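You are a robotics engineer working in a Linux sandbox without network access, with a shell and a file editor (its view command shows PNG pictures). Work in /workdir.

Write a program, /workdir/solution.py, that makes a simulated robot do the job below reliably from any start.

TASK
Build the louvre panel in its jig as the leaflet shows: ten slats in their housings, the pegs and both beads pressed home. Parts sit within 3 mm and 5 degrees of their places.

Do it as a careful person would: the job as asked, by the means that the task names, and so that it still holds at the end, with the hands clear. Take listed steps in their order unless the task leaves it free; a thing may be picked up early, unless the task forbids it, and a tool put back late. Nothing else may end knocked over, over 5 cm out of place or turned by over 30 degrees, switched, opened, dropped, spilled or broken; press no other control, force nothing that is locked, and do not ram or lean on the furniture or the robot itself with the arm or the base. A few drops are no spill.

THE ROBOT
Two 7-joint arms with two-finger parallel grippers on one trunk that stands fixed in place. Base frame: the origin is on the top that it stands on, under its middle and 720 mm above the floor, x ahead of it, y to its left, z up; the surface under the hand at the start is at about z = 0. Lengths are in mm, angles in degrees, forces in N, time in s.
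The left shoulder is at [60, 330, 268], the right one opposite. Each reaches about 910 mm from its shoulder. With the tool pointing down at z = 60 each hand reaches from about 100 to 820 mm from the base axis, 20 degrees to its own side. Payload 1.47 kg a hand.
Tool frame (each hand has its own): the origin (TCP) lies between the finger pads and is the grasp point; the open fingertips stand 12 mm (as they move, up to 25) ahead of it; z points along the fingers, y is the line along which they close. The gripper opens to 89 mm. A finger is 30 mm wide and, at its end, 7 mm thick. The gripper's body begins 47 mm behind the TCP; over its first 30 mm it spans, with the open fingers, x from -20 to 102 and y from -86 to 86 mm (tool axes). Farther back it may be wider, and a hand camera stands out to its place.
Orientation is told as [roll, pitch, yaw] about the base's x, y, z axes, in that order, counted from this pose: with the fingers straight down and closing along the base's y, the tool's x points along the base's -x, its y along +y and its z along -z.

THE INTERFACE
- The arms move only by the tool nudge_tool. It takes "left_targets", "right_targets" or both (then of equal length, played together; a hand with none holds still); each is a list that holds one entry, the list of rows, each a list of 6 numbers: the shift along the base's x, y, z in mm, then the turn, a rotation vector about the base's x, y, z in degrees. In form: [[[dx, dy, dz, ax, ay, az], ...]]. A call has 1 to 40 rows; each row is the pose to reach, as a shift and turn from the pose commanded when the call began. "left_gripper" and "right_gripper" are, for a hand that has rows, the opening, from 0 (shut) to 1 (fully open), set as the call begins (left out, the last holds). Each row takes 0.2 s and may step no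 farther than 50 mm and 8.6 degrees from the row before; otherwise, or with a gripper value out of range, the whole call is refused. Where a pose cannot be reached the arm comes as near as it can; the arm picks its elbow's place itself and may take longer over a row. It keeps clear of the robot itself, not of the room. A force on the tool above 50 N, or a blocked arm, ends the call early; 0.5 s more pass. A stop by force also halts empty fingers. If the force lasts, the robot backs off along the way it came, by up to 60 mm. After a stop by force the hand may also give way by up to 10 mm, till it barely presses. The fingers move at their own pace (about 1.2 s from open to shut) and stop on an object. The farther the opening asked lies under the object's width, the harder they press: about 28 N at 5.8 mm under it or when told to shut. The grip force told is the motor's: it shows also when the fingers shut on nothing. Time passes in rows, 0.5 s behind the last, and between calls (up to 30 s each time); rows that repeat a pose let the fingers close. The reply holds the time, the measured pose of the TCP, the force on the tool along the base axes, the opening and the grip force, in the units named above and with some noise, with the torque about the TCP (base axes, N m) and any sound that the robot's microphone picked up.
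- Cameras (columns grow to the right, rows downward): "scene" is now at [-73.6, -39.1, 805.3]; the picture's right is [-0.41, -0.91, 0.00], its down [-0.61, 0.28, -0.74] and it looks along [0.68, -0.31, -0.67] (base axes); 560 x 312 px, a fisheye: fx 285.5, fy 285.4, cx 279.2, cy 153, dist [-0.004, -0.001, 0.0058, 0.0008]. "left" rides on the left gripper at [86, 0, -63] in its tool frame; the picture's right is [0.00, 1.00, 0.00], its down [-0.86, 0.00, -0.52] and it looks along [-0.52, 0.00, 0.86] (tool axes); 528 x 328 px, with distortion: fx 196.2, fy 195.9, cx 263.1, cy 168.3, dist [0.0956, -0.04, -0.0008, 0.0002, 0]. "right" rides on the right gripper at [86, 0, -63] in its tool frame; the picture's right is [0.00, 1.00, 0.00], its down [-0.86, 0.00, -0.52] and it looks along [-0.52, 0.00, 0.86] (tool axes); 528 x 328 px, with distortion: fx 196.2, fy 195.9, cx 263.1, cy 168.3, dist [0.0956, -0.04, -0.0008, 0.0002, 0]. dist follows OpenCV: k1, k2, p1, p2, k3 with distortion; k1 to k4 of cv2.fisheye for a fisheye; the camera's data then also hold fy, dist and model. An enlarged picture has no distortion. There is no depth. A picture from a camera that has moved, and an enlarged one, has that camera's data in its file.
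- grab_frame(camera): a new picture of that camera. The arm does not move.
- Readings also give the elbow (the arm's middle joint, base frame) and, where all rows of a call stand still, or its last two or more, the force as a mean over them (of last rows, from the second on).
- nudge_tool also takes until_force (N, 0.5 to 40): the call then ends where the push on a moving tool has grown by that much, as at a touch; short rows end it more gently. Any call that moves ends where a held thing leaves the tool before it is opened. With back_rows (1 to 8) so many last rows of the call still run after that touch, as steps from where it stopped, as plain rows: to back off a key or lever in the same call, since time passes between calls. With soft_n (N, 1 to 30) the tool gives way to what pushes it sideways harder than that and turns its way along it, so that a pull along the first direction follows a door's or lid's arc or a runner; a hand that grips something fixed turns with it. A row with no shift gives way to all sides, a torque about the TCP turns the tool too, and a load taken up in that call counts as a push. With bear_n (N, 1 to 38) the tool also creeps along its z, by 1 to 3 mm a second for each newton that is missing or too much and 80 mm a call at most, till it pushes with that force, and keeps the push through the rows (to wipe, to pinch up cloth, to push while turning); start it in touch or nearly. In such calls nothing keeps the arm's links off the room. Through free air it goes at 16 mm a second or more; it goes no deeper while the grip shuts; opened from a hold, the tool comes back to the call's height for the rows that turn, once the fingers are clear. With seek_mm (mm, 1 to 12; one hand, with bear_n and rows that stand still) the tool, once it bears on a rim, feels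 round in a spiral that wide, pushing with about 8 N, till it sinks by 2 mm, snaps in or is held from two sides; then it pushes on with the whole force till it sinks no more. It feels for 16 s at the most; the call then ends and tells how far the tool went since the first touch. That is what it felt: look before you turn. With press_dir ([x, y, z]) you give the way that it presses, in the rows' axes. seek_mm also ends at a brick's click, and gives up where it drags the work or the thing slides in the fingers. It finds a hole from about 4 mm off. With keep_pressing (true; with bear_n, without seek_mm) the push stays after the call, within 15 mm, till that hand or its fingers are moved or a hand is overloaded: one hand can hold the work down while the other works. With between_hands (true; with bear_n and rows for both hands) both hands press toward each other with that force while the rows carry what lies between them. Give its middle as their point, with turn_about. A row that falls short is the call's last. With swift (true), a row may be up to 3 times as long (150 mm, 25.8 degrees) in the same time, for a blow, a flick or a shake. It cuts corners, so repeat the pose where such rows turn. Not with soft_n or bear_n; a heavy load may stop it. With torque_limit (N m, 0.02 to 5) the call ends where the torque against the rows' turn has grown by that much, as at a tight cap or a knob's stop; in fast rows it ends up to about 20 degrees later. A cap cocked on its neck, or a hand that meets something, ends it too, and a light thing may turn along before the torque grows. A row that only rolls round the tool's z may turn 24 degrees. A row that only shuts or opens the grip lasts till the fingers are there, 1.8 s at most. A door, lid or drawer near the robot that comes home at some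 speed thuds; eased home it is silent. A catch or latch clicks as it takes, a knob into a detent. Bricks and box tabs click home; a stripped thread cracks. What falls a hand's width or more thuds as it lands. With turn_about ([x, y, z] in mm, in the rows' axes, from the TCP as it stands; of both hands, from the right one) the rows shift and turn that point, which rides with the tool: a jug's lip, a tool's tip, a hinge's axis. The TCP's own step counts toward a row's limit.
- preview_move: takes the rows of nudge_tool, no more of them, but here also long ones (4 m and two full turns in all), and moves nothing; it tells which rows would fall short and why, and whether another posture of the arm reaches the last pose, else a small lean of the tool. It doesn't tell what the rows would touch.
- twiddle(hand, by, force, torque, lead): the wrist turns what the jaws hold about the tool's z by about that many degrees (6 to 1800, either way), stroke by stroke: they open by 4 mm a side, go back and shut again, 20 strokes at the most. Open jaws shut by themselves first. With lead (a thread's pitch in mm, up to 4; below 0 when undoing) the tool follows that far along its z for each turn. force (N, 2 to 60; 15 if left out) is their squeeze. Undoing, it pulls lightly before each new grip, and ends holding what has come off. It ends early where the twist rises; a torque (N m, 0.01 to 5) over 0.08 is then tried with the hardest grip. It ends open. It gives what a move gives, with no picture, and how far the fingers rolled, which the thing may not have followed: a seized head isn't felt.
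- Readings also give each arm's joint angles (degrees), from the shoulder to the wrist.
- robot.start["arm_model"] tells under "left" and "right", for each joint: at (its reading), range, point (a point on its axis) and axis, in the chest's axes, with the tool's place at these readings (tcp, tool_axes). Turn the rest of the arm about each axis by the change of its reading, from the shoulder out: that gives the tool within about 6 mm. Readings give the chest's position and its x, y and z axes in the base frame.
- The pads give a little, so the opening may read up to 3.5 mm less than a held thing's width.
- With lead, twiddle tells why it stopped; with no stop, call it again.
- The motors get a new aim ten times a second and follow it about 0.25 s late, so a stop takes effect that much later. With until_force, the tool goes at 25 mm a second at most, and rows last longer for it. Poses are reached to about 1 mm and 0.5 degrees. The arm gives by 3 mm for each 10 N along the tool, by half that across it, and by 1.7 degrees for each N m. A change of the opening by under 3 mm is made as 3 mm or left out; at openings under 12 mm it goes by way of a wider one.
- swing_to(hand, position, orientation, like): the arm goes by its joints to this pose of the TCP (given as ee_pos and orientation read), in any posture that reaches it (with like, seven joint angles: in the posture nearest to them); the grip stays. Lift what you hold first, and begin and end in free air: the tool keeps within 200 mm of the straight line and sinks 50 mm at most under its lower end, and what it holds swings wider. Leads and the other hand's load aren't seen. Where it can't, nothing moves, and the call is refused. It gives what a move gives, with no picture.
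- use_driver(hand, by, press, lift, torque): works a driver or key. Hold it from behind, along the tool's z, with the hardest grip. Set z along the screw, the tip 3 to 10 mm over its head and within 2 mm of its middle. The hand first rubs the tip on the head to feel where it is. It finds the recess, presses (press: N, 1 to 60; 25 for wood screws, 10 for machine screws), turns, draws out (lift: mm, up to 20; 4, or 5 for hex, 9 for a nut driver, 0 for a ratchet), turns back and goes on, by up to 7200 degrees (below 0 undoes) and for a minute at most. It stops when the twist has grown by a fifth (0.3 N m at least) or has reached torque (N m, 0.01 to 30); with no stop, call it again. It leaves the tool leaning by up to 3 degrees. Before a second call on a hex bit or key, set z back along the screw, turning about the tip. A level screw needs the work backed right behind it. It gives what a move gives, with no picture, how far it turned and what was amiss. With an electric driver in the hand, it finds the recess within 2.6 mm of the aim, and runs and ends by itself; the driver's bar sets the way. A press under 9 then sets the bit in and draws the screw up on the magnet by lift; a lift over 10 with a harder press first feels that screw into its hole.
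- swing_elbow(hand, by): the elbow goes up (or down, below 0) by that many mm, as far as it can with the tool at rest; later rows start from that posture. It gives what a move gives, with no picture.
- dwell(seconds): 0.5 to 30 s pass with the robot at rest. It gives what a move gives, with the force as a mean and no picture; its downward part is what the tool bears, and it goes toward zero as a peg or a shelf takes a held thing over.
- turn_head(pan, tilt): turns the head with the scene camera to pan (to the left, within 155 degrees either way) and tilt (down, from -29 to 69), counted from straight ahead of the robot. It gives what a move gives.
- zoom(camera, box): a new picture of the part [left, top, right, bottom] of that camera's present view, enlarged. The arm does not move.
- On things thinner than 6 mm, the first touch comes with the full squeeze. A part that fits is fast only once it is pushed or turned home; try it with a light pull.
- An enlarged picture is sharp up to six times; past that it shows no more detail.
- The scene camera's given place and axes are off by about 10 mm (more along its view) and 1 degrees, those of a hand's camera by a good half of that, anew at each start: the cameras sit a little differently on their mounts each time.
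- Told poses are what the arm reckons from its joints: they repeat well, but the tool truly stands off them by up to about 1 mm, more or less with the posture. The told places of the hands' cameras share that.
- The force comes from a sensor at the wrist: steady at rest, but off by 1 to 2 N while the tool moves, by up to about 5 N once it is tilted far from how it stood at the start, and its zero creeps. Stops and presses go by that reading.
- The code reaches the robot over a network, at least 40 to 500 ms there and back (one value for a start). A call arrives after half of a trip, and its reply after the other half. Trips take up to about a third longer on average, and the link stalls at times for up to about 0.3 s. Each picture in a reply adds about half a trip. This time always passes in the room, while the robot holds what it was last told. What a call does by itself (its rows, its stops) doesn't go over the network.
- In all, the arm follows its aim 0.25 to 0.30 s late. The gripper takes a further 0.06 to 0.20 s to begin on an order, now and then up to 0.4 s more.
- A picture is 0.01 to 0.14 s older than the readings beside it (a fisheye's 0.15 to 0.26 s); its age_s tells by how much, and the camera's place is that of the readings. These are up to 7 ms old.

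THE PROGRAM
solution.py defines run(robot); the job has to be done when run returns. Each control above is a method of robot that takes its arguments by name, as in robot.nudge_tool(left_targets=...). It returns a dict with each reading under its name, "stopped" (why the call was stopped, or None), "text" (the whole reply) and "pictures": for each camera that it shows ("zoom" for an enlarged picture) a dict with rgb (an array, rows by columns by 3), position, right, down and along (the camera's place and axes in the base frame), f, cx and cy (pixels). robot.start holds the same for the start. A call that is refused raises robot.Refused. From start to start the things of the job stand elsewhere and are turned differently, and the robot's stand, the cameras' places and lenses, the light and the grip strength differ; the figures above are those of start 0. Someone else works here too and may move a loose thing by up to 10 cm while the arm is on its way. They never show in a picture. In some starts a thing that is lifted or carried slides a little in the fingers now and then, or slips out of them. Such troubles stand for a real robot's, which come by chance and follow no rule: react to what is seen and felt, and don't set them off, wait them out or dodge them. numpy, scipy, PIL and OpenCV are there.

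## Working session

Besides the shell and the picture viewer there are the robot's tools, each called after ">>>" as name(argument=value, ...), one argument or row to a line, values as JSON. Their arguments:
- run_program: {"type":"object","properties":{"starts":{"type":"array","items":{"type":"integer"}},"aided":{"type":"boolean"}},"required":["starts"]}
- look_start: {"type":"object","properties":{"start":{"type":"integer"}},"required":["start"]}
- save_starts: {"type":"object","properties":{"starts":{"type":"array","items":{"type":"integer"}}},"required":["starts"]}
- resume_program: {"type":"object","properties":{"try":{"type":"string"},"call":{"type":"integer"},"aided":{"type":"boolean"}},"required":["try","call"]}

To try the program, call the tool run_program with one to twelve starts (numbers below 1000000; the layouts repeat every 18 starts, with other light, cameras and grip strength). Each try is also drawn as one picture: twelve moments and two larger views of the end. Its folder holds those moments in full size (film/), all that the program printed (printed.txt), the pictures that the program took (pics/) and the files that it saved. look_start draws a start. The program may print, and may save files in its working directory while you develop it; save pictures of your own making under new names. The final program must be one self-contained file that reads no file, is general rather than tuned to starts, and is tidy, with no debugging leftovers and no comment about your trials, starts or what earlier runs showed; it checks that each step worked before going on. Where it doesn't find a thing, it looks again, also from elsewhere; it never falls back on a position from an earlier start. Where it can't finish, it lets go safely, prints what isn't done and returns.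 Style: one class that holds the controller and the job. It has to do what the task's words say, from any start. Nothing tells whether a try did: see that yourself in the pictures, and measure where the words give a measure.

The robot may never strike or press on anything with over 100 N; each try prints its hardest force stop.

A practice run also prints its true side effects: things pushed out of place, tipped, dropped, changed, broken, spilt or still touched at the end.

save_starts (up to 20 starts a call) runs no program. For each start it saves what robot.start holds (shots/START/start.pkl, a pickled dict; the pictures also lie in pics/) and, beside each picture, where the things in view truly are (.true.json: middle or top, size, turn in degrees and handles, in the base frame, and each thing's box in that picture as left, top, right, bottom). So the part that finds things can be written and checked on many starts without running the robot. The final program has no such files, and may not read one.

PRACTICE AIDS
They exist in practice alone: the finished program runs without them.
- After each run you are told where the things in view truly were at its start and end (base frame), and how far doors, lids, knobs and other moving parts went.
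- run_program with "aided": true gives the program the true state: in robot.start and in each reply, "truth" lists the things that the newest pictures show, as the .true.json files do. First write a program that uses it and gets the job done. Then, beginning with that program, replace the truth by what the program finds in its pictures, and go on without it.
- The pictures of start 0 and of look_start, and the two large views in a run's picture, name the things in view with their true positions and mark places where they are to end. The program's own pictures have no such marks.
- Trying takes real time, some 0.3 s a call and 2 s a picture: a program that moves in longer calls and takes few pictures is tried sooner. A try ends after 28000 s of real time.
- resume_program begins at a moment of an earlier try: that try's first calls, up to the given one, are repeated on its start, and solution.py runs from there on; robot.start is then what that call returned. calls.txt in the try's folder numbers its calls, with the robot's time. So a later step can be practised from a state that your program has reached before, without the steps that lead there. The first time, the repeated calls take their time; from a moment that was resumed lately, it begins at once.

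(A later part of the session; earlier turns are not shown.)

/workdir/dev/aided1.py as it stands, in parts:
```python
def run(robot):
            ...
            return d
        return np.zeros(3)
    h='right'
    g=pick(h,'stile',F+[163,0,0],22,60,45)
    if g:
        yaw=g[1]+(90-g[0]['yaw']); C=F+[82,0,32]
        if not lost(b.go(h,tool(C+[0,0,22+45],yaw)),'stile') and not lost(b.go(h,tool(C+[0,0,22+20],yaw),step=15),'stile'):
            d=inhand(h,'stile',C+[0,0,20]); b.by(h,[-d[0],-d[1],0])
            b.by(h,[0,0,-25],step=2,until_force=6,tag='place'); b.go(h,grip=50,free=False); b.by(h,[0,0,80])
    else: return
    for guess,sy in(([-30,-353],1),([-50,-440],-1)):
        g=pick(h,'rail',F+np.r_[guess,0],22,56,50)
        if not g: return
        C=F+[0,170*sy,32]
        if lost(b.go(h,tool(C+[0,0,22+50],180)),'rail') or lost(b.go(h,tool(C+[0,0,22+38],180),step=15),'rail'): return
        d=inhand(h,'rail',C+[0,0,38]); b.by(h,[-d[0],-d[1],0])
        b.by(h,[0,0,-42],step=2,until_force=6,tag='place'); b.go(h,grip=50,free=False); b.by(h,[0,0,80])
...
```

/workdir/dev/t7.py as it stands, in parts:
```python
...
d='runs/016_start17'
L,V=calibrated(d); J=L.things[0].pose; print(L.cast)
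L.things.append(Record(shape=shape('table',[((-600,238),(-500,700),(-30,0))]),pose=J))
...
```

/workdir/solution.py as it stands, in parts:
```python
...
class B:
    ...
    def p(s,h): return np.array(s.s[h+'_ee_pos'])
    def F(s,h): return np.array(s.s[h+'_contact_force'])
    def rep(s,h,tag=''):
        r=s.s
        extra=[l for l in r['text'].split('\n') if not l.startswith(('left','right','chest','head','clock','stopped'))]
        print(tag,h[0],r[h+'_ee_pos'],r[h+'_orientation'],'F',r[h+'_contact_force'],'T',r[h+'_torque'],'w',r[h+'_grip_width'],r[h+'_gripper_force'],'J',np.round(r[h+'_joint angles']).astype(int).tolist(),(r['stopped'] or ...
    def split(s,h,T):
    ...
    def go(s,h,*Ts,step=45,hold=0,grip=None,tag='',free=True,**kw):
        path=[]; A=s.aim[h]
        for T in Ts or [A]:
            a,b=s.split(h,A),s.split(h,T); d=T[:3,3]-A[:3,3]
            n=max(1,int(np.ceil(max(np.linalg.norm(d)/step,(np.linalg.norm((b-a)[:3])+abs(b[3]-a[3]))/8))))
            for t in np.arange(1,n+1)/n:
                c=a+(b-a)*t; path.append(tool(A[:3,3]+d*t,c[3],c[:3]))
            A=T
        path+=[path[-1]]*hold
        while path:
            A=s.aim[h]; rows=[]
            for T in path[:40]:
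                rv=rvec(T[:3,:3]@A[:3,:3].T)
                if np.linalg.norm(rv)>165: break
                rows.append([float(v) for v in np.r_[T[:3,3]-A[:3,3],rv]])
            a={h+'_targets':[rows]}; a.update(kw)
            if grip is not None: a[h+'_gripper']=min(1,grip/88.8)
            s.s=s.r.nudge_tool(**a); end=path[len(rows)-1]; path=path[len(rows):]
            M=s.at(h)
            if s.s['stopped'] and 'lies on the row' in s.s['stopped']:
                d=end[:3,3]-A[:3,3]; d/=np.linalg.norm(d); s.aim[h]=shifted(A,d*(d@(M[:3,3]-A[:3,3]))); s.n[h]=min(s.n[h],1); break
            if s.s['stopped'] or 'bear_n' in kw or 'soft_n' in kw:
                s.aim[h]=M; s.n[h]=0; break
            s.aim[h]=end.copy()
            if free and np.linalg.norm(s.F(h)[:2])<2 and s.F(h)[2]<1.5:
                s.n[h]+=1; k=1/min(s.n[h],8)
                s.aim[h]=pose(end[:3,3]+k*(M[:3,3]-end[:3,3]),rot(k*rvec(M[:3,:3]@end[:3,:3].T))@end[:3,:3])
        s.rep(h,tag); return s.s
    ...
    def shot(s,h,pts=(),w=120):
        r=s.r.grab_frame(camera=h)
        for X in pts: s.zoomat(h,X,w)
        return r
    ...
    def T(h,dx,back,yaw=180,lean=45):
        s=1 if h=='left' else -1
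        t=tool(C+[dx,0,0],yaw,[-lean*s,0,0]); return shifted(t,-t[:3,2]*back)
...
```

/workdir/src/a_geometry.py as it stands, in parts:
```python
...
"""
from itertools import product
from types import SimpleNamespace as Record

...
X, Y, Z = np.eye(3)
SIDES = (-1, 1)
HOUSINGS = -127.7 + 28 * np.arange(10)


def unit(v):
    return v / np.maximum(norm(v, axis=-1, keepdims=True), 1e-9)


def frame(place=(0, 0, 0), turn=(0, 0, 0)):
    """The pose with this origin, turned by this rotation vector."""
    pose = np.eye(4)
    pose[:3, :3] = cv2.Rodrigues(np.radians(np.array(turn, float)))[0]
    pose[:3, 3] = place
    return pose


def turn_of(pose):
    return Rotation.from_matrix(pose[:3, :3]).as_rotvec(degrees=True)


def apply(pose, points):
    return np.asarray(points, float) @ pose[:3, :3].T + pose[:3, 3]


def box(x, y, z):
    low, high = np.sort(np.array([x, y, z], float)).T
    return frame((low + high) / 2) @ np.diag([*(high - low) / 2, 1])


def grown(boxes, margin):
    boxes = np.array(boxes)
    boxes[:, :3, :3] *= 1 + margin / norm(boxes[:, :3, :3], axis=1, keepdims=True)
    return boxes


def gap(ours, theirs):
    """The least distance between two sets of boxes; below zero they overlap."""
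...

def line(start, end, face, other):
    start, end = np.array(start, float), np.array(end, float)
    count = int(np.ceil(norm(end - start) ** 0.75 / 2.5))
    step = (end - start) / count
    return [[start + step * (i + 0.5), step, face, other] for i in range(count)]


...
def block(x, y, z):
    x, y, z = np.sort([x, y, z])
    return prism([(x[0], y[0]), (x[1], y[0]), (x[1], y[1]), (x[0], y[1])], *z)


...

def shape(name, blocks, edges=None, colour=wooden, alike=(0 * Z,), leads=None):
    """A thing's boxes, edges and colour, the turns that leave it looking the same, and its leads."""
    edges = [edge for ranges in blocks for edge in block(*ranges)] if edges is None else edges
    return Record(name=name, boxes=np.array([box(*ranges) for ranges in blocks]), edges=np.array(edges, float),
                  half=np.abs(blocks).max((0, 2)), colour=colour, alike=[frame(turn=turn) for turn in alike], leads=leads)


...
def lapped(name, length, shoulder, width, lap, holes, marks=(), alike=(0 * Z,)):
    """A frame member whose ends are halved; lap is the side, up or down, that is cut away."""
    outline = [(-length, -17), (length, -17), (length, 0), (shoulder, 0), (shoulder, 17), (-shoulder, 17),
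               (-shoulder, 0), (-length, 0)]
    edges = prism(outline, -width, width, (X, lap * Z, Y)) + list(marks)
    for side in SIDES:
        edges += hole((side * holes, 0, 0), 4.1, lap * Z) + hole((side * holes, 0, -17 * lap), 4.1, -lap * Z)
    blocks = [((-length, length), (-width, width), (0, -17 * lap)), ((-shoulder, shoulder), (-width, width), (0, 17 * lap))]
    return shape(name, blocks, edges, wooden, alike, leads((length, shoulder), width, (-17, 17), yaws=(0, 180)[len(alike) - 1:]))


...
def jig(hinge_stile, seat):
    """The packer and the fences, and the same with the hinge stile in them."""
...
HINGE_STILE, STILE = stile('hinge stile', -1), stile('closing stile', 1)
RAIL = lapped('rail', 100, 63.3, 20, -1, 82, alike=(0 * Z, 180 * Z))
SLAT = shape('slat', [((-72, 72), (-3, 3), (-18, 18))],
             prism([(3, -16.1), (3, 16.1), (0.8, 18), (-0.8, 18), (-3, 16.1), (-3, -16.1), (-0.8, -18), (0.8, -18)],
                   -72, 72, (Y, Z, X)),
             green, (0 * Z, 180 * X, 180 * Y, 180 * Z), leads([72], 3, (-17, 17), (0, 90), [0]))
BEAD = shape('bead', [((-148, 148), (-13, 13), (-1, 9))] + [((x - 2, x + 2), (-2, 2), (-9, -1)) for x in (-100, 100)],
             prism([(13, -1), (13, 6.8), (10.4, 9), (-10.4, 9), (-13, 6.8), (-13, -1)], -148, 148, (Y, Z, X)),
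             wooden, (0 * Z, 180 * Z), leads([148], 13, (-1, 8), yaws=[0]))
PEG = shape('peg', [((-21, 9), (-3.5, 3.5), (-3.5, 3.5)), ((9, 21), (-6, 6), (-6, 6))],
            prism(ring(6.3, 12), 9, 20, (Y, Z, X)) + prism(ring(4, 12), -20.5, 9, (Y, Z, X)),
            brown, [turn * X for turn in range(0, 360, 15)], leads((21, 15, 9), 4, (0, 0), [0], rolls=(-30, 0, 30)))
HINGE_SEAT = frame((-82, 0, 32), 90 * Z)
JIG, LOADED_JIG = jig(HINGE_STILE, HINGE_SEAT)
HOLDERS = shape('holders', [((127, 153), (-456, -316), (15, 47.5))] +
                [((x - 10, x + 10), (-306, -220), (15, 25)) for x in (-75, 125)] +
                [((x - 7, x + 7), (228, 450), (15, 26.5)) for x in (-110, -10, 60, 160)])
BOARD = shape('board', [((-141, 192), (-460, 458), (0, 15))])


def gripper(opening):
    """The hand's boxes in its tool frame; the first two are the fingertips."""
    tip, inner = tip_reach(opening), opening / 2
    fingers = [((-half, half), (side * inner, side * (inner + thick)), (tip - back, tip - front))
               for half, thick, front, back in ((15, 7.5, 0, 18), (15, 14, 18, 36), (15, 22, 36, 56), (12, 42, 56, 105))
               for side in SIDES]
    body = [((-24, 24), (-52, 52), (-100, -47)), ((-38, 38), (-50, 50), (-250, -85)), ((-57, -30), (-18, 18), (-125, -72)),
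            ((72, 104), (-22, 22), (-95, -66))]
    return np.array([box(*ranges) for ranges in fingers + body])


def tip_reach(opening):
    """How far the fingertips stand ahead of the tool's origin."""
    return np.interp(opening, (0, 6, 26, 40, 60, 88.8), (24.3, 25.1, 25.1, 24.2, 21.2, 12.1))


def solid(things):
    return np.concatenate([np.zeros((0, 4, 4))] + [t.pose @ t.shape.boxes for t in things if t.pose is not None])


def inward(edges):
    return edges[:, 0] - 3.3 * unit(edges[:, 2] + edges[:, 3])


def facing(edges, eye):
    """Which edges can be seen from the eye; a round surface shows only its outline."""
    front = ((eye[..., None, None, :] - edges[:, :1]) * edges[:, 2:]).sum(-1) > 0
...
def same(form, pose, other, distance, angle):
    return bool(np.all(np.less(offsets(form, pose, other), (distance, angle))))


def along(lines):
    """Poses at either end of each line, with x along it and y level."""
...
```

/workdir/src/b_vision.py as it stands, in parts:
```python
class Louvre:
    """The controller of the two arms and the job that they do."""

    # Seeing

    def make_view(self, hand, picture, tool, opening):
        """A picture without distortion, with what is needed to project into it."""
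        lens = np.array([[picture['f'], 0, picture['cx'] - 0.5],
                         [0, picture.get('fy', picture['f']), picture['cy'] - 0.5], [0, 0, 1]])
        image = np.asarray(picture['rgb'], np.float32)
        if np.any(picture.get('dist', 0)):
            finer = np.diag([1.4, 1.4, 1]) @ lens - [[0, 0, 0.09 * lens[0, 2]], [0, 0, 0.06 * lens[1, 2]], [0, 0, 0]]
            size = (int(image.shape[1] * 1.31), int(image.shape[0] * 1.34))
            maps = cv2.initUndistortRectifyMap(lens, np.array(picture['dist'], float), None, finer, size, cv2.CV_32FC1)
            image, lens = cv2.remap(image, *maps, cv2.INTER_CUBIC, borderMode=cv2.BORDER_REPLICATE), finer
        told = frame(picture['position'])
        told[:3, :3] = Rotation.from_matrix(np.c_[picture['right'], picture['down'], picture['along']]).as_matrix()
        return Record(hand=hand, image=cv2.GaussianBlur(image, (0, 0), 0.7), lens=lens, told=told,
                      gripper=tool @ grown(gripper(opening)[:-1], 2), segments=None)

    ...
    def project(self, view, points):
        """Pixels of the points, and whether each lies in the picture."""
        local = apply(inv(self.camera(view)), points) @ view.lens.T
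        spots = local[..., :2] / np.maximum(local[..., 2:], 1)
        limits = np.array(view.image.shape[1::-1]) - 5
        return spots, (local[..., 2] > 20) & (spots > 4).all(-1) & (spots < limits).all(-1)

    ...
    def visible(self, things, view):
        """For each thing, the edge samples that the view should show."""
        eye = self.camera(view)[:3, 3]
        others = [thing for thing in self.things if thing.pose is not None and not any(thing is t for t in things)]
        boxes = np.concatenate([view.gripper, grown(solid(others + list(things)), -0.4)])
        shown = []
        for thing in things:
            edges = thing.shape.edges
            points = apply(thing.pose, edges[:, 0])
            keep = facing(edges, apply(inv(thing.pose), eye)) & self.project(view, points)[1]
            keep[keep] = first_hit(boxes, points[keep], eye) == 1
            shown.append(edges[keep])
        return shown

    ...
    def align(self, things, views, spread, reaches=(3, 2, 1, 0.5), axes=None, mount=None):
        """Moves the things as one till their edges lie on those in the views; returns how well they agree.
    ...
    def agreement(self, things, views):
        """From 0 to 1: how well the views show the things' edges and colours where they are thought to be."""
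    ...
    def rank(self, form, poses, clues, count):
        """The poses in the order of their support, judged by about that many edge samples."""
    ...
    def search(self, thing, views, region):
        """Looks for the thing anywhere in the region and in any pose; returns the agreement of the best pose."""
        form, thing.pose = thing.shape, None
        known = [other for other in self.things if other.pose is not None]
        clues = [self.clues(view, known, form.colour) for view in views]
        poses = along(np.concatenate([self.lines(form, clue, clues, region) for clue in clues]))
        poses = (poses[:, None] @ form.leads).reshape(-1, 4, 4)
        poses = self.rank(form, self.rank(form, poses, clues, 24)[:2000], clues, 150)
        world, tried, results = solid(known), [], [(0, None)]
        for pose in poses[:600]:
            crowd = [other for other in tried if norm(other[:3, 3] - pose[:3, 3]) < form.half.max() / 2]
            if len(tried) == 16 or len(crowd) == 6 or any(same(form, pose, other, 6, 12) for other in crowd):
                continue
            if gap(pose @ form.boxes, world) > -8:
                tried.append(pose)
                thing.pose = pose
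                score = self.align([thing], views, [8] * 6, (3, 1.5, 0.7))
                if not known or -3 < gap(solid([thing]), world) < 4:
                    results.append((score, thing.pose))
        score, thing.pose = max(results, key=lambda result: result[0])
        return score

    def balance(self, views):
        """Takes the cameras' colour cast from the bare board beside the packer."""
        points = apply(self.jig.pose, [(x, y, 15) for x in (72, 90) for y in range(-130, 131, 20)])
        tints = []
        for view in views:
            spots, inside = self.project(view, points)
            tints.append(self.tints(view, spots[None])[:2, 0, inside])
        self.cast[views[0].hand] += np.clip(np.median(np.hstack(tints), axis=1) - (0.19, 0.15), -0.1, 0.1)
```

```bash
cd /workdir && cp -r src /tmp/src_old && python3 - <<'E'
import re
a=open('src/a_geometry.py').read()
a=a.replace('''from itertools import product
''','''from contextlib import suppress
from itertools import product
''')
a=a.replace('''SIDES = (-1, 1)
HOUSINGS = -127.7 + 28 * np.arange(10)
''','''SIDES = (-1, 1)
DOWN = np.diag([-1.0, 1, -1, 1])
SHOULDERS = {'right': np.array([60.0, -330, 268]), 'left': np.array([60.0, 330, 268])}
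OTHER = {'right': 'left', 'left': 'right'}
FULLY_OPEN = 88.8
HOUSINGS = -127.7 + 28 * np.arange(10)
''')
a=a.replace('''def shape(name, blocks, edges=None, colour=wooden, alike=(0 * Z,), leads=None):
    """A thing's boxes, edges and colour, the turns that leave it looking the same, and its leads."""
    edges = [edge for ranges in blocks for edge in block(*ranges)] if edges is None else edges
    return Record(name=name, boxes=np.array([box(*ranges) for ranges in blocks]), edges=np.array(edges, float),
                  half=np.abs(blocks).max((0, 2)), colour=colour, alike=[frame(turn=turn) for turn in alike], leads=leads)
''','''def shape(name, blocks, edges=None, colour=wooden, alike=(0 * Z,), leads=None, grips=()):
    """A thing's boxes, edges and colour, the turns that leave it looking the same, its leads and its grips."""
    edges = [edge for ranges in blocks for edge in block(*ranges)] if edges is None else edges
    return Record(name=name, boxes=np.array([box(*ranges) for ranges in blocks]), edges=np.reshape(edges, (-1, 4, 3)),
                  half=np.abs(blocks).max((0, 2)), colour=colour, alike=np.array([frame(turn=turn) for turn in alike]),
                  leads=leads, grips=grips)
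''')
# move gripper helpers ahead of the shapes
i=a.index('def gripper(opening)'); j=a.index('def solid(things)')
g=a[i:j]; a=a[:i]+a[j:]
grips='''def grip(spot, yaw, depth, width, cost):
    """A way to hold a part: the tool's pose in the part's frame, with the fingertips that deep under the spot."""
    return Record(pose=spot @ frame(turn=yaw * Z) @ DOWN @ frame((depth - tip_reach(width)) * Z), width=width, cost=cost)


def bar_grips(across, up, depths, stride):
    grips = []
    for face, stage, pitch, yaw, depth in product((0, 90, 180, 270), range(-2, 3), (-20, 0, 20), (0, 180), depths):
        corners = apply(frame(turn=-face * X), [(0, -across, up[0]), (0, across, up[1])])
        spot = frame(turn=face * X) @ frame((stage * stride, corners[:, 1].mean(), corners[:, 2].max()), pitch * Y)
        grips.append(grip(spot, yaw, depth, np.ptp(corners[:, 1]), stage ** 2 + abs(pitch) / 5 + 3 * (depth < depths[0])))
    return grips


def peg_grips():
    """Grips on the head from its end, and on the shank or the head from the side."""
    grips = []
    for roll in (frame(turn=angle * X) for angle in range(0, 360, 45)):
        grips += [grip(roll @ frame(21 * X, (90 + pitch) * Y), 0, depth, 12.6, cost)
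                  for pitch, depth, cost in ((0, 10.6, 0), (-15, 8, 5), (15, 8, 5), (-25, 6, 10), (25, 6, 10))]
        grips += [grip(roll @ frame(x * X), yaw, depth, width, cost) for yaw in (0, 180)
                  for x, depth, width, cost in ((-13, 7, 8, 0), (-13, 2.5, 8, 2), (22, 7, 12.6, 0), (22, 4, 12.6, 2))]
    return grips


'''
k=a.index('def line(start'); a=a[:k]+g+grips+a[k:]
a=a.replace('''    return shape(name, blocks, edges, wooden, alike, leads((length, shoulder), width, (-17, 17), yaws=(0, 180)[len(alike) - 1:]))''',
'''    return shape(name, blocks, edges, wooden, alike, leads((length, shoulder), width, (-17, 17), yaws=(0, 180)[len(alike) - 1:]),
                 bar_grips(width, (-17, 17), (19.5, 12), length / 5))''')
a=a.replace("leads([72], 3, (-17, 17), (0, 90), [0]))","leads([72], 3, (-17, 17), (0, 90), [0]),\n             bar_grips(3, (-18, 18), (9, 5), 20))")
a=a.replace("leads([148], 13, (-1, 8), yaws=[0]))","leads([148], 13, (-1, 8), yaws=[0]), bar_grips(13, (-1, 9), (8, 5), 38))")
a=a.replace("rolls=(-30, 0, 30)))","rolls=(-30, 0, 30)),\n            peg_grips())")
a=a.replace('''BOARD = shape('board', [((-141, 192), (-460, 458), (0, 15))])
''','''BOARD = shape('board', [((-141, 192), (-460, 458), (0, 15))])
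ROOM = shape('table and leaflet', [((-600, 260), (-560, 700), (-30, 0))] +
             [((-400, -200 - 19 * i), (-330, 330), (0, 45 * i + 45)) for i in range(6)], [])
TABLE = box((-260, 280), (-580, 640), (-5, 100))


def seat(name, form, place, turn, hover, shorts, opening, play, way=Z, snap=0):
    """Where a part belongs in the jig's frame, and how it gets there.

    It is lined up at hover mm along way, let go with the fingers at that opening one of the shorts before the end,
    counts as entered within play of the end, and is then pressed home with the force snap if it is a push fit.
    """
    return Record(name=name, shape=form, pose=frame(place, turn), hover=hover, shorts=shorts, opening=opening, play=play,
                  way=way, snap=snap)


SEATS = ([seat('hinge stile', HINGE_STILE, (-82, 0, 32), 90 * Z, 40, (0, 4), 52, 4),
          seat('closing stile', STILE, (82, 0, 32), 90 * Z, 20, (0, 4), 52, 4)] +
         [seat(f'rail {n + 1}', RAIL, (0, y, 32), 0 * Z, 40, (0, 4), 54, 4) for n, y in enumerate((170, -170))] +
         [seat(f'peg {n + 1}', PEG, (x, y, 39), -90 * Y, 36, (12,), 26, 20, snap=35)
          for n, (y, x) in enumerate(product((170, -170), (82, -82)))] +
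         [seat(f'slat {n + 1}', SLAT, (0, y, 32), -45 * X, 48, (15, 20, 26), 11, 30, unit(Y + Z))
          for n, y in enumerate(HOUSINGS[::-1])] +
         [seat(f'bead {n + 1}', BEAD, (x, 0, 50), 90 * Z, 15, (0, 3), 42, 5, snap=36) for n, x in enumerate((76.8, -76.8))])
SUPPLY = ([(HINGE_STILE, HINGE_SEAT), (STILE, frame((163, 0, 32), 90 * Z))] +
          [(RAIL, frame((-30, y, 32))) for y in (-353, -425)] + [(BEAD, frame((25, y, 26))) for y in (-236, -290)] +
          [(SLAT, frame((x, 245 + 47 * i, 33))) for x in (-60, 110) for i in range(5)] +
          [(PEG, frame((140, -332 - 36 * i, 39), -90 * Y)) for i in range(4)])
''')
a+='''

def jumps(*ranges):
    """All combinations of shifts along x and z and turns about y, each given as its limits and its step."""
    return np.array([frame((x, 0, z), pitch * Y) for x, z, pitch in product(*(np.arange(a, b + 1, step) for a, b, step in ranges))])


LENGTHWISE = jumps((-100, 100, 4), (0, 0, 1), (0, 0, 1))
IN_FINGERS = jumps((-24, 24, 3), (-4, 12, 4), (-45, 45, 3))
IN_SEAT = jumps((0, 0, 1), (0, 33, 3), (-12, 12, 3))


def pointing(place, yaw=180, lean=0 * Z):
    """The tool's pose with the fingers down, turned by yaw and then leaned by that rotation vector."""
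    return frame(place, lean) @ frame(turn=yaw * Z) @ DOWN


def backed(tools, distance):
    return tools @ frame(-distance * Z)


def leaning(tools):
    return np.degrees(np.arccos(np.clip(-tools[..., 2, 2], -1, 1)))


def bearing(hand, point):
    x, y, _ = point - SHOULDERS[hand]
    return np.degrees(np.arctan2(y, x))


def nearer(point):
    return 'left' if point[1] > 0 else 'right'


def swept(tool, opening, distances=(0, 20, 45)):
    """The hand's boxes on its way to this pose."""
    return np.concatenate([backed(tool, distance) @ gripper(opening) for distance in distances])


def cramp(room):
    """The cost of having only so much room."""
    return max(4 - room, 0) ** 2 / 4 if room > 0.3 else np.inf


def strain(hand, tools):
    """The cost of the arm's posture, elbow up, at these poses of the tool; infinite where it is of no use.

    A low upper arm would lie on the leaflet, a straight wrist is singular and the wrist's roll has its limits.
    """
    z, reach = tools[..., :3, 2], tools[..., :3, 3] - SHOULDERS[hand]
    forearm = unit(reach * (1, 1, 0))
    for _ in range(3):
        out = unit(np.cross(np.cross(z, forearm), z))
        wrist = reach - 247 * z - 76 * out
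        span = norm(wrist, axis=-1)
        rise = np.arcsin(wrist[..., 2] / span)
        at_shoulder, at_wrist = (np.arccos(np.clip((a * a + span ** 2 - b * b) / (2 * a * span), -1, 1))
                                 for a, b in ((297.7, 351.2), (351.2, 297.7)))
        slope = (rise - at_wrist - np.radians(12.7))[..., None]
        forearm = unit(wrist * (1, 1, 0)) * np.cos(slope) + Z * np.sin(slope)
    pitch = 79.8 - np.degrees(rise + at_shoulder)
    bend, roll = (np.degrees(np.arccos((a * b).sum(-1).clip(-1, 1))) for a, b in ((forearm, z), (out, tools[..., :3, 0])))
    cost = (pitch - 41).clip(0) ** 2 / 10 + (30 - bend).clip(0) ** 2 / 20 + (roll / 90) ** 2
    return np.where((pitch < 50) & (bend > 15) & (bend < 150) & (roll < 155) & (span > 200) & (out[..., 2] < 0.8), cost, np.inf)


def between(hand, start, end, step):
    """Poses from the start to the end, a row apart, on the way that keeps the wrist's roll in its range."""
    def split(tool):
        lean = unit(np.cross(-Z, tool[:3, 2])) * leaning(tool)
        x, y = (frame(turn=-lean) @ tool @ DOWN)[:2, 0]
        ahead = bearing(hand, backed(tool, 150)[:3, 3])
        return np.r_[tool[:3, 3], lean, (np.degrees(np.arctan2(y, x)) - ahead) % 360 + ahead]

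    start, end = split(start), split(end)
    change = end - start
    count = int(max(norm(change[:3]) / step, (norm(change[3:6]) + abs(change[6])) / 8)) + 1
    return [pointing(row[:3], row[6], row[3:6]) for row in np.linspace(start, end, count + 1)[1:]]
'''
open('src/a_geometry.py','w').write(a)
b=open('src/b_vision.py').read()
b=b[b.index('    # Seeing'):]
b=b.replace('''    def make_view(self, hand, picture, tool, opening):''','''    def see(self, hand, *points):
        """A view from the hand's camera, and an enlarged one of each point that it shows."""
        picture = self.call('grab_frame', camera=hand)['pictures'][hand]
        views = [self.make_view(hand, picture)]
        size = np.array(picture['rgb'].shape[1::-1])
        for spot, inside in (self.project(views[0], point) for point in points):
            if inside:
                middle = (inv(views[0].lens) @ [*spot, 1])[:2] * picture['f'] + (picture['cx'], picture['cy'])
                corner = np.clip(middle - size / 7, 0, size * 5 / 7)
                enlarged = self.call('zoom', camera=hand, box=np.r_[corner, corner + size * 2 / 7].tolist())
                views.append(self.make_view(hand, enlarged['pictures']['zoom']))
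        return views

    def make_view(self, hand, picture):''')
b=b.replace('''        return Record(hand=hand, image=cv2.GaussianBlur(image, (0, 0), 0.7), lens=lens, told=told,
                      gripper=tool @ grown(gripper(opening)[:-1], 2), segments=None)''','''        hands = grown(np.concatenate([self.hand_boxes(hand)[:-1], self.hand_boxes(OTHER[hand])]), 2)
        return Record(hand=hand, image=cv2.GaussianBlur(image, (0, 0), 0.7), lens=lens, told=told, gripper=hands, segments=None)''')
b=b.replace('''        others = [thing for thing in self.things if thing.pose is not None and not any(thing is t for t in things)]
        boxes = np.concatenate([view.gripper, grown(solid(others + list(things)), -0.4)])''','''        boxes = np.concatenate([view.gripper, grown(solid(self.known(*things) + things), -0.4)])''')
b=b.replace('''        known = [other for other in self.things if other.pose is not None]
''','''        known = self.known()
''')
b=b.replace('''    def balance(self, views):''','''    def refit(self, part, views, spread, axes, leaps):
        """Aligns the part, also from those of the leaps in these axes that the views favour; returns the agreement."""
        starts = axes @ leaps @ inv(axes) @ part.pose
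        results = [(self.align([part], views, spread, axes=axes) + 0.05, part.pose)]
        clues = [self.clues(view, self.known(part), part.shape.colour) for view in views]
        for part.pose in self.rank(part.shape, starts, clues, 150)[:3]:
            results.append((self.align([part], views, spread, axes=axes), part.pose))
        part.pose = max(results, key=lambda result: result[0])[1]
        return self.agreement([part], views)

    def balance(self, views):''')
open('src/c_vision.py','w').write(b)
import os; os.remove('src/b_vision.py')
E
cat > src/b_class.py <<'E'


class Louvre:
    """The controller of the two arms and the job that they do."""

    SEEN = 0.33     # the agreement from which a thing counts as seen where it was expected
    FOUND = 0.45    # the same for a thing that was searched for

    def __init__(self, robot):
        self.robot, self.reading = robot, robot.start
        self.aim = {hand: self.tool(hand) for hand in OTHER}
        self.samples = dict.fromkeys(OTHER, 1)
        self.mount = {hand: np.eye(4) for hand in OTHER}
        self.cast = {hand: np.zeros(2) for hand in OTHER}
        self.jig = Record(shape=JIG, pose=None)
        self.bench = [Record(shape=form, pose=None) for form in (HOLDERS, BOARD, ROOM)]
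        self.parts = []
        self.hold = None
        self.snaps = 0

    def known(self, *but):
        """The things whose poses are known, but for these."""
        return [t for t in [self.jig, *self.bench, *self.parts] if t.pose is not None and not any(t is b for b in but)]

    def loose(self, form=None):
        return [part for part in self.parts if part.seat is None and (form is None or part.shape is form)]

    def filled(self, seat):
        return any(part.seat is seat for part in self.parts)

    def lose(self, part):
        """Forgets the part's pose but for where to begin looking."""
        part.last, part.pose, part.seat, part.sought = part.pose, None, None, False

E
cat > src/d_motion.py <<'E'

    # Moving

    def tool(self, hand):
        pose = frame(self.reading[hand + '_ee_pos'])
        pose[:3, :3] = Rotation.from_euler('xyz', self.reading[hand + '_orientation'], degrees=True).as_matrix()
        return pose @ DOWN

    def width(self, hand):
        return self.reading[hand + '_grip_width']

    def hand_boxes(self, hand):
        return self.tool(hand) @ gripper(self.width(hand))

    def call(self, control, **arguments):
        """Uses a control of the robot and keeps what the reply tells."""
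        self.reading = getattr(self.robot, control)(**arguments)
        self.snaps += 'heard: snap' in self.reading['text']
        if self.hold:
            self.hold.part.pose = self.tool(self.hold.hand) @ inv(self.hold.pose)
        return self.reading

    def move(self, hand, *poses, step=40, rest=0, opening=None, **options):
        """Takes the tool through the poses; returns whether a touch ended the way.

        Rows count from the commanded pose, which no reply gives: it is reckoned along, and evened out with the
        measured pose after each free move.
        """
        path = [self.aim[hand]]
        for pose in poses or path[:]:
            path += between(hand, path[-1], pose, step)
        path = path[1:] + path[-1:] * rest
        free = poses and not options
        if opening is not None:
            options[hand + '_gripper'] = float(opening / FULLY_OPEN)
        while path:
            start = self.aim[hand]
            rows = np.array([np.r_[pose[:3, 3] - start[:3, 3], turn_of(pose @ inv(start))] for pose in path[:40]])
            rows = rows[:20] if norm(rows[:, 3:], axis=1).max() > 165 else rows
            stopped = self.call('nudge_tool', **{hand + '_targets': [rows.tolist()]}, **options)['stopped'] or ''
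            self.aim[hand], path, tool = path[len(rows) - 1], path[len(rows):], self.tool(hand)
            touched = "on the row's line" in stopped
            if touched:
                way = unit(rows[-1, :3])
                self.aim[hand], self.samples[hand] = frame(way * (way @ (tool - start)[:3, 3])) @ start, 1
            elif stopped or 'bear_n' in options:
                self.aim[hand], self.samples[hand] = tool, 0
            elif free and not path:
                self.samples[hand] = min(self.samples[hand] + 1, 8)
                miss = inv(self.aim[hand]) @ tool
                share = 1 if norm(miss[:3, 3]) > 4 else 1 / self.samples[hand]
                self.aim[hand] = self.aim[hand] @ frame(share * miss[:3, 3], share * turn_of(miss))
            if self.hold and self.hold.hand == hand and ('left the tool' in stopped or self.width(hand) < self.hold.width / 2):
                part, self.hold = self.hold.part, None
                self.lose(part)
                raise RuntimeError(f'the {part.shape.name} slipped out of the fingers')
            if stopped and free:
                raise RuntimeError(f'the {hand} arm was stopped on its way')
            if stopped:
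                return True
        return False

    def shift(self, hand, by, **options):
        return self.move(hand, frame(by) @ self.aim[hand], **options)

    def travel(self, hand, goal, opening=None):
        """Takes the tool to the goal along the lowest way that keeps it and its load clear of everything."""
        if not self.hold and goal is not PARKS[hand]:
            self.park(OTHER[hand])
        start, world = self.aim[hand], self.known()
        boxes = gripper(max(self.width(hand), opening or 0))
        if self.hold and self.hold.hand == hand:
            form, world = self.hold.part.shape, self.known(self.hold.part)
            boxes = np.concatenate([boxes, inv(self.hold.pose) @ grown(form.boxes, form.half.max() / 12)])
        world = np.concatenate([solid(world), self.hand_boxes(OTHER[hand])])
        ways = []
        for level in min(start[2, 3], goal[2, 3]) + np.arange(0, 260, 15):
            ends = [frame(max(level - pose[2, 3], 0) * Z) @ pose for pose in (start, goal)]
            ways.append((min(gap(pose @ boxes, world) for pose in [ends[0], *between(hand, *ends, 20)]), ends))
            if ways[-1][0] > 15:
                break
        room, ends = max(ways, key=lambda way: way[0])
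        if room < 0:
            raise RuntimeError(f'there is no free way for the {hand} hand')
        self.move(hand, *ends, goal, step=20 if self.hold else 35, opening=opening)
        if not self.hold and abs(self.reading[hand + '_joint angles'][2]) > 25:
            with suppress(self.robot.Refused):
                self.call('swing_elbow', hand=hand, by=40)
                self.aim[hand], self.samples[hand] = self.tool(hand), 1
        if norm((self.tool(hand) - goal)[:3, 3]) > 10:
            raise RuntimeError(f'the {hand} hand fell short')

    def park(self, hand):
        if norm((self.aim[hand] - PARKS[hand])[:3, 3]) > 20:
            self.travel(hand, PARKS[hand])

    def look_at(self, hand, point, height, yaw=0, zoom=()):
        """Views of the point from about that high above it, with the hand turned by yaw from its easiest posture."""
        out, world, options = unit((point - SHOULDERS[hand]) * (1, 1, 0)), solid(self.known()), []
        for lean, back, rise in product((0, 15, 30), range(0, 241, 30), range(0, 161, 40)):
            tool = backed(pointing(point - back * out, bearing(hand, point) + 180 + yaw, lean * np.cross(-Z, out)), height + rise)
            options.append((strain(hand, tool) + lean / 10 + (back + rise) / 15, tool))
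        for cost, tool in sorted(options, key=lambda option: option[0]):
            if cost < np.inf and gap(tool @ gripper(FULLY_OPEN), world) > 15:
                self.travel(hand, tool, FULLY_OPEN)
                return self.see(hand, *zoom)
        return []

    def look_down(self, x, y):
        """A wide view from high above this place."""
        self.travel(nearer((x, y)), pointing((x - 30, y, 300), lean=-25 * Y), FULLY_OPEN)
        return self.see(nearer((x, y)))
E
cat > src/e_plan.py <<'E'

    # Planning

    def ways_to_pick(self, part):
        """The holds with which the part can be taken from where it lies, each as a chain of one with its cost."""
        form, world, chains = part.shape, solid(self.known(part)), []
        tools = part.pose @ np.array([g.pose for g in form.grips])
        for hand in OTHER:
            costs = np.where(leaning(tools) < 50, strain(hand, tools) + (leaning(tools) / 20) ** 2, np.inf)
            for g, tool, cost in zip(form.grips, tools, costs):
                if cost < np.inf:
                    shut = gap(tool @ gripper(g.width), world)
                    tight, opening = min((cramp(min(shut, gap(swept(tool, g.width + spare), world))) + extra, g.width + spare)
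                                         for spare, extra in ((18, 0), (10, 2)))
                    hold = Record(hand=hand, part=part, pose=g.pose, width=g.width, opening=opening)
                    chains.append((cost + g.cost + tight, [hold]))
        return [chain for chain in chains if chain[0] < np.inf]

    def way_to_seat(self, hold, seat, world):
        """The cost of seating a part from this hold, the part's pose in the seat's frame and how short to let go."""
        tools = self.jig.pose @ seat.pose @ seat.shape.alike @ hold.pose
        way = self.jig.pose[:3, :3] @ seat.way
        costs = np.where(tools[:, :3, 2] @ way < -0.75, strain(hold.hand, tools), np.inf)
        options = [(np.inf, 0, 0)]
        for i in np.argsort(costs)[:6]:
            for extra, short in enumerate(seat.shorts if costs[i] < min(options)[0] else ()):
                boxes = np.concatenate([frame(short * way) @ tools[i] @ gripper(width) for width in (hold.width, seat.opening)])
                options.append((costs[i] + 2 * extra + cramp(gap(boxes, world)), i, short))
        cost, i, short = min(options)
        return cost, seat.shape.alike[i], short

    def way_to_meet(self, giver, taker):
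        """The cost of passing a part from one hold to another, and the part's pose for that."""
        room = gap(swept(giver.pose, giver.width, [0]), swept(taker.pose, taker.width + 14, (0, 25)))
        if room > 2:
            room = min(room, gap(swept(giver.pose, giver.width + 14, (0, 25)), swept(taker.pose, taker.width, [0])))
        if room <= 2:
            return np.inf, None
        across = unit((backed(giver.pose, 200) - backed(taker.pose, 200))[:3, 3]) * np.sign(SHOULDERS[giver.hand][1])
        ahead = unit(np.cross(across, 0.01 * (X + 2 * Y + 3 * Z) - giver.pose[:3, 2] - taker.pose[:3, 2]))
        middle = frame((giver.pose + taker.pose)[:3, 3] / 2)
        middle[:3, :3] = np.c_[ahead, across, np.cross(ahead, across)]
        poses = frame(self.jig.pose[0, 3] * X) @ MEETINGS @ inv(middle)
        costs = sum(strain(h.hand, poses @ h.pose) + (leaning(poses @ h.pose) / 50) ** 2 for h in (giver, taker))
        costs += strain(taker.hand, backed(poses @ taker.pose, 100)) / 2
        return costs.min() + cramp(room - 2), poses[costs.argmin()]

    def plan(self, part, seat):
        """The cheapest chain of holds from where the part is into the seat, with at most two changes of hands."""
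        world, seating, best = solid(self.known(part)), {}, (np.inf, [])

        def to_seat(hold):
            key = hold.hand, id(hold.pose)
            if key not in seating:
                seating[key] = self.way_to_seat(hold, seat, world)[0]
            return seating[key]

        chains = [(0, [self.hold])] if self.hold else self.ways_to_pick(part)
        for changes_left, breadth in ((2, 6), (1, 40), (0, 0)):
            best = min([best] + [(cost + to_seat(holds[-1]), holds) for cost, holds in chains], key=lambda chain: chain[0])
            chains = sorted((chain for chain in chains if chain[0] + 20 < best[0]), key=lambda chain: chain[0])
            longer = []
            for hand, g in product(OTHER, part.shape.grips):
                hold = Record(hand=OTHER[hand], part=part, pose=g.pose, width=g.width, opening=g.width + 14)
                givers = [chain for chain in chains if chain[1][-1].hand == hand][:breadth]
                if givers and (changes_left > 1 or to_seat(hold) < np.inf):
                    longer.append(min(((cost + 15 + g.cost + self.way_to_meet(holds[-1], hold)[0], holds + [hold])
                                       for cost, holds in givers), key=lambda chain: chain[0]))
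            chains = [chain for chain in longer if chain[0] < np.inf]
        return best[1]
E
cat >> src/a_geometry.py <<'E'


PARKS = {hand: pointing((350, 1.45 * shoulder[1], 300)) for hand, shoulder in SHOULDERS.items()}
MEETINGS = np.array([frame((x, y, 140), yaw * Z) @ frame(turn=spin * Y)
                     for x, y, yaw, spin in product((0, 50), (-80, 0, 80), (-25, 0, 25), range(0, 360, 45))])
E
cat > src/f_job.py <<'E'

    # Finding

    def put_jig(self, pose):
        for thing in [self.jig, *self.bench]:
            thing.pose = pose

    def set_up(self):
        """Finds the jig, learns from it how each camera sits on its hand, and takes stock of the parts."""
        for hand in OTHER:
            self.travel(hand, PARKS[hand], FULLY_OPEN)
        for x, y in product((500, 440, 560), (-130, 130, -330, 330)):
            views, found = self.look_down(x, y), Record(shape=LOADED_JIG, pose=None)
            if self.search(found, views, box((250, 750), (-700, 700), (14, 22))):
                if self.align([found], views, (10, 10, 10, 1, 1, 3), (6, 4, 2, 1, 0.5)) > 0.5:
                    self.put_jig(frame(found.pose[:3, 3] * (1, 1, 0), turn_of(found.pose) * Z))
                    self.parts = [Record(shape=form, pose=self.jig.pose @ pose, seat=None) for form, pose in SUPPLY]
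                    if all(self.calibrate(hand) for hand in sorted(OTHER, key=lambda hand: hand != views[0].hand)):
                        self.take_stock(self.survey(), self.jig.pose @ TABLE)
                        return
                    self.put_jig(None)
                    self.parts = []
        raise RuntimeError('the jig was not found')

    def calibrate(self, hand):
        """Fits the hand camera's mount to views of the jig from several sides; returns whether that worked."""
        views = []
        for offset, height, yaw in (((-40, 0, 0), 150, 80), ((0, 0, 0), 190, 0), ((-40, 0, 0), 150, -80), ((-40, 0, 0), 260, 0)):
            views += self.look_at(hand, apply(self.jig.pose, offset), height, yaw)
        self.mount[hand] = np.eye(4)
        group = [self.jig, Record(shape=HINGE_STILE, pose=self.jig.pose @ HINGE_SEAT)]
        score = self.align(group, views, (20, 20, 0.01, 0.01, 0.01, 3), (10, 6, 4, 2, 1, 0.5, 0.5), mount=hand)
        self.put_jig(self.jig.pose)
        self.parts[0].pose = group[1].pose
        for part, (_, pose) in zip(self.parts, SUPPLY):
            part.pose = self.jig.pose @ pose
        self.balance(views)
        return score > self.FOUND

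    def survey(self):
        """Wide views of the whole table."""
        places = apply(self.jig.pose, [(-20, 380, 0), (40, 250, 0), (-20, 40, 0), (40, -130, 0), (-20, -300, 0), (40, -430, 0)])
        return [view for x, y, _ in places for view in self.look_down(x, y)]

    def take_stock(self, views, region):
        """Checks the loose parts that the views should show, and searches the region for those that are missing."""
        for part in self.loose():
            if part.pose is not None:
                ends = apply(part.pose, np.outer(SIDES, part.shape.half * X))
                if any(self.project(view, ends)[1].all() for view in views):
                    if self.align([part], views, (3, 3, 1, 1, 1, 2), (2, 1, 0.5)) < self.SEEN:
                        self.lose(part)
        for part in self.loose():
            if part.pose is None and self.search(part, views, region) < self.FOUND:
                part.pose = None

    def find(self, part):
        """Looks for a lost part: round its last place, then over the whole table, then closely from place to place."""
        part.sought = True
        grid = apply(self.jig.pose, [(x, y, 20) for y in range(-450, 451, 180) for x in (-90, 110)])
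        last = part.last[:3, 3] * (1, 1, 0) + 20 * Z
        for point in [last, None, *grid[np.argsort(norm(grid - last, axis=1))]]:
            if point is None:
                self.take_stock(self.survey(), self.jig.pose @ TABLE)
            else:
                height = 130 + part.shape.half.max() / 2
                views = [view for yaw in (-80, 0, 80) for view in self.look_at(nearer(point), point, height, yaw)]
                self.take_stock(views, frame(point * (1, 1, 0)) @ box((-300, 300), (-300, 300), (-5, 100)))
            if part.pose is not None:
                return
        print(f'A {part.shape.name} is nowhere to be seen.')

    def track_frame(self, views, point):
        """Fits the jig with what is built into it to the views."""
        group = [self.jig] + [part for part in self.parts if part.seat]
        score = self.align(group, views, (2, 2, 0.01, 0.01, 0.01, 0.4), (2, 1, 0.5), frame(point))
        self.put_jig(self.jig.pose)
        return score

    def track_load(self, views):
        """Measures how the held part sits in the fingers."""
        part, tool = self.hold.part, self.tool(self.hold.hand)
        score = self.refit(part, views, (3, 0.3, 1.5, 0.3, 3, 0.3), tool @ frame(18 * Z), IN_FINGERS)
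        self.hold.pose = inv(part.pose) @ tool
        if score < self.SEEN:
            raise RuntimeError(f'the {part.shape.name} does not sit in the fingers as it should')

    def closely(self, part):
        """The points of a part that call for an enlarged picture."""
        return [part.pose[:3, 3]] if part.shape is PEG else []

    # Handling

    def close_on(self, hold):
        """Shuts the fingers and checks that they have the part."""
        self.move(hold.hand, opening=0)
        if abs(self.width(hold.hand) - hold.width) > 3:
            self.move(hold.hand, opening=hold.opening)
            self.move(hold.hand, backed(self.aim[hold.hand], 50), step=10)
            return False
        return True

    def pick(self, hold):
        """Takes a lying part, unless the close views show that it needs another plan."""
        hand, part, planned, views = hold.hand, hold.part, hold.part.pose, []
        for distance in (110, 45):
            self.travel(hand, backed(part.pose @ hold.pose, distance), hold.opening)
            newest = self.see(hand, *self.closely(part))
            views += newest
            self.refit(part, views, (4, 3, 1.5, 2, 1.5, 3), part.pose, LENGTHWISE[25:26] if part.shape is PEG else LENGTHWISE)
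            if self.agreement([part], newest) < self.SEEN:
                self.lose(part)
                raise RuntimeError(f'the {part.shape.name} is not where it was')
            if not same(part.shape, part.pose, planned, 8, 10):
                return
        goal, world = part.pose @ hold.pose, solid(self.known(part))
        self.move(hand, backed(goal, 35), step=10)
        grounded = gap(goal @ gripper(hold.width), world) < 2
        if self.move(hand, backed(goal, -2 * grounded), step=2.5, until_force=4):
            if (inv(goal) @ self.tool(hand))[2, 3] < -3:
                self.lose(part)
                raise RuntimeError(f'the fingers met something above the {part.shape.name}')
            self.move(hand, backed(self.aim[hand], 0.7))
        if not self.close_on(hold):
            self.lose(part)
            raise RuntimeError(f'the fingers missed the {part.shape.name}')
        self.hold = Record(**{**vars(hold), 'pose': hold.pose @ frame((inv(goal) @ self.tool(hand))[2, 3] * Z)})
        self.shift(hand, 36 * (-goal[:3, 2] if part.shape is SLAT else Z), step=9)
        self.track_load(self.see(hand, *self.closely(part)))

    def hand_over(self, taker):
        """Passes the held part to the other hand."""
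        giver, part, hand = self.hold, self.hold.part, taker.hand
        pose, world = self.way_to_meet(giver, taker)[1], solid(self.known(part))
        boxes = np.concatenate([part.shape.boxes, swept(giver.pose, giver.width, [0]), swept(taker.pose, taker.opening, (0, 100))])
        while gap(pose @ boxes, world) < 18:
            pose = frame(10 * Z) @ pose
        self.travel(giver.hand, pose @ giver.pose)
        self.track_load(self.see(giver.hand, *self.closely(part)))
        if self.way_to_meet(giver, taker)[0] == np.inf:
            return
        self.travel(hand, backed(part.pose @ taker.pose, 100), taker.opening)
        self.move(hand, backed(part.pose @ taker.pose, 40), step=10)
        views = self.see(hand, *self.closely(part))
        score = self.align([part], views, (2, 2, 2, 1, 1, 1))
        goal = part.pose @ taker.pose
        self.move(hand, backed(goal, 40))
        reached = score > self.SEEN and not self.move(hand, goal, step=2.5, until_force=4)
        if not (reached and self.close_on(taker)):
            self.move(hand, backed(goal, 100), step=15)
            self.park(hand)
            raise RuntimeError(f'the {hand} hand could not take the {part.shape.name} over')
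        self.hold = taker
        self.move(giver.hand, opening=giver.width + 14)
        self.move(giver.hand, backed(self.aim[giver.hand], 100), step=12)
        self.park(giver.hand)
        self.track_load(self.see(hand, *self.closely(part)))

    def release(self, opening, way):
        """Lets go of the held part and draws the hand back."""
        hand, self.hold = self.hold.hand, None
        self.move(hand, opening=opening)
        self.shift(hand, 55 * way, step=10)

    def lay_down(self):
        """Puts the held part on the nearest free spot that is safely on the table."""
        hold, world, options = self.hold, solid(self.known(self.hold.part)), []
        tool = self.aim[hold.hand]
        for x, y, yaw in product(range(-110, 161, 30), range(-420, 421, 30), (90, 180, 270)):
            goal = pointing(apply(self.jig.pose, (x, y, 0)), yaw)
            boxes = goal @ np.concatenate([gripper(hold.width + 14), inv(hold.pose) @ hold.part.shape.boxes])
            up = frame((50 - (boxes[:, 2, 3] - abs(boxes[:, 2, :3]).sum(1)).min()) * Z)
            room = gap(frame(-25 * Z) @ up @ boxes, world)
            built = abs(x) < 130 and abs(y) < 220 and any(part.seat and part.shape is SLAT for part in self.parts)
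            options.append((strain(hold.hand, up @ goal) - 5 * min(room, 9) + 50 * built + norm((goal - tool)[:3, 3]) / 50, up @ goal))
        self.travel(hold.hand, frame(15 * Z) @ min(options, key=lambda option: option[0])[1])
        self.shift(hold.hand, -55 * Z, step=2.5, until_force=3)
        self.release(hold.width + 14, Z)
        self.lose(hold.part)

    def insert(self, seat):
        """Lines the held part up over its seat, feels it in and lets go."""
        hold, part, hand = self.hold, self.hold.part, self.hold.hand
        way = self.jig.pose[:3, :3] @ seat.way
        _, turn, short = self.way_to_seat(hold, seat, solid(self.known(part)))

        def tool_at(distance):
            return frame(distance * way) @ self.jig.pose @ seat.pose @ turn @ hold.pose

        def remaining():
            return (self.tool(hand) - tool_at(short))[:3, 3] @ way

        self.travel(hand, tool_at(seat.hover + 20))
        for distance in (seat.hover + 20, seat.hover):
            self.move(hand, tool_at(distance), step=7)
            views = self.see(hand, *self.closely(part))
            self.track_load(views)
            if self.track_frame(views, tool_at(0)[:3, 3]) < self.SEEN:
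                raise RuntimeError('the frame is not where it was')
            cost, checked, short = self.way_to_seat(hold, seat, solid(self.known(part)))
            if cost == np.inf or checked[:3, :3].ravel() @ turn[:3, :3].ravel() < 0 and part.shape is not PEG:
                return
        self.move(hand, tool_at(seat.hover))
        self.move(hand, tool_at(short - 2), step=2, until_force=5)
        if remaining() > 2.5:
            self.move(hand, rest=10, bear_n=10, seek_mm=3, press_dir=(-way).tolist())
        if remaining() > 4:
            self.shift(hand, (seat.hover + 30) * way, step=7)
            raise RuntimeError('it does not go in')
        self.release(seat.opening, way)
        self.check_seat(part, seat, hand)

    def proud(self, part, seat):
        """How far the part stands out of the seat; infinite if it hasn't entered it."""
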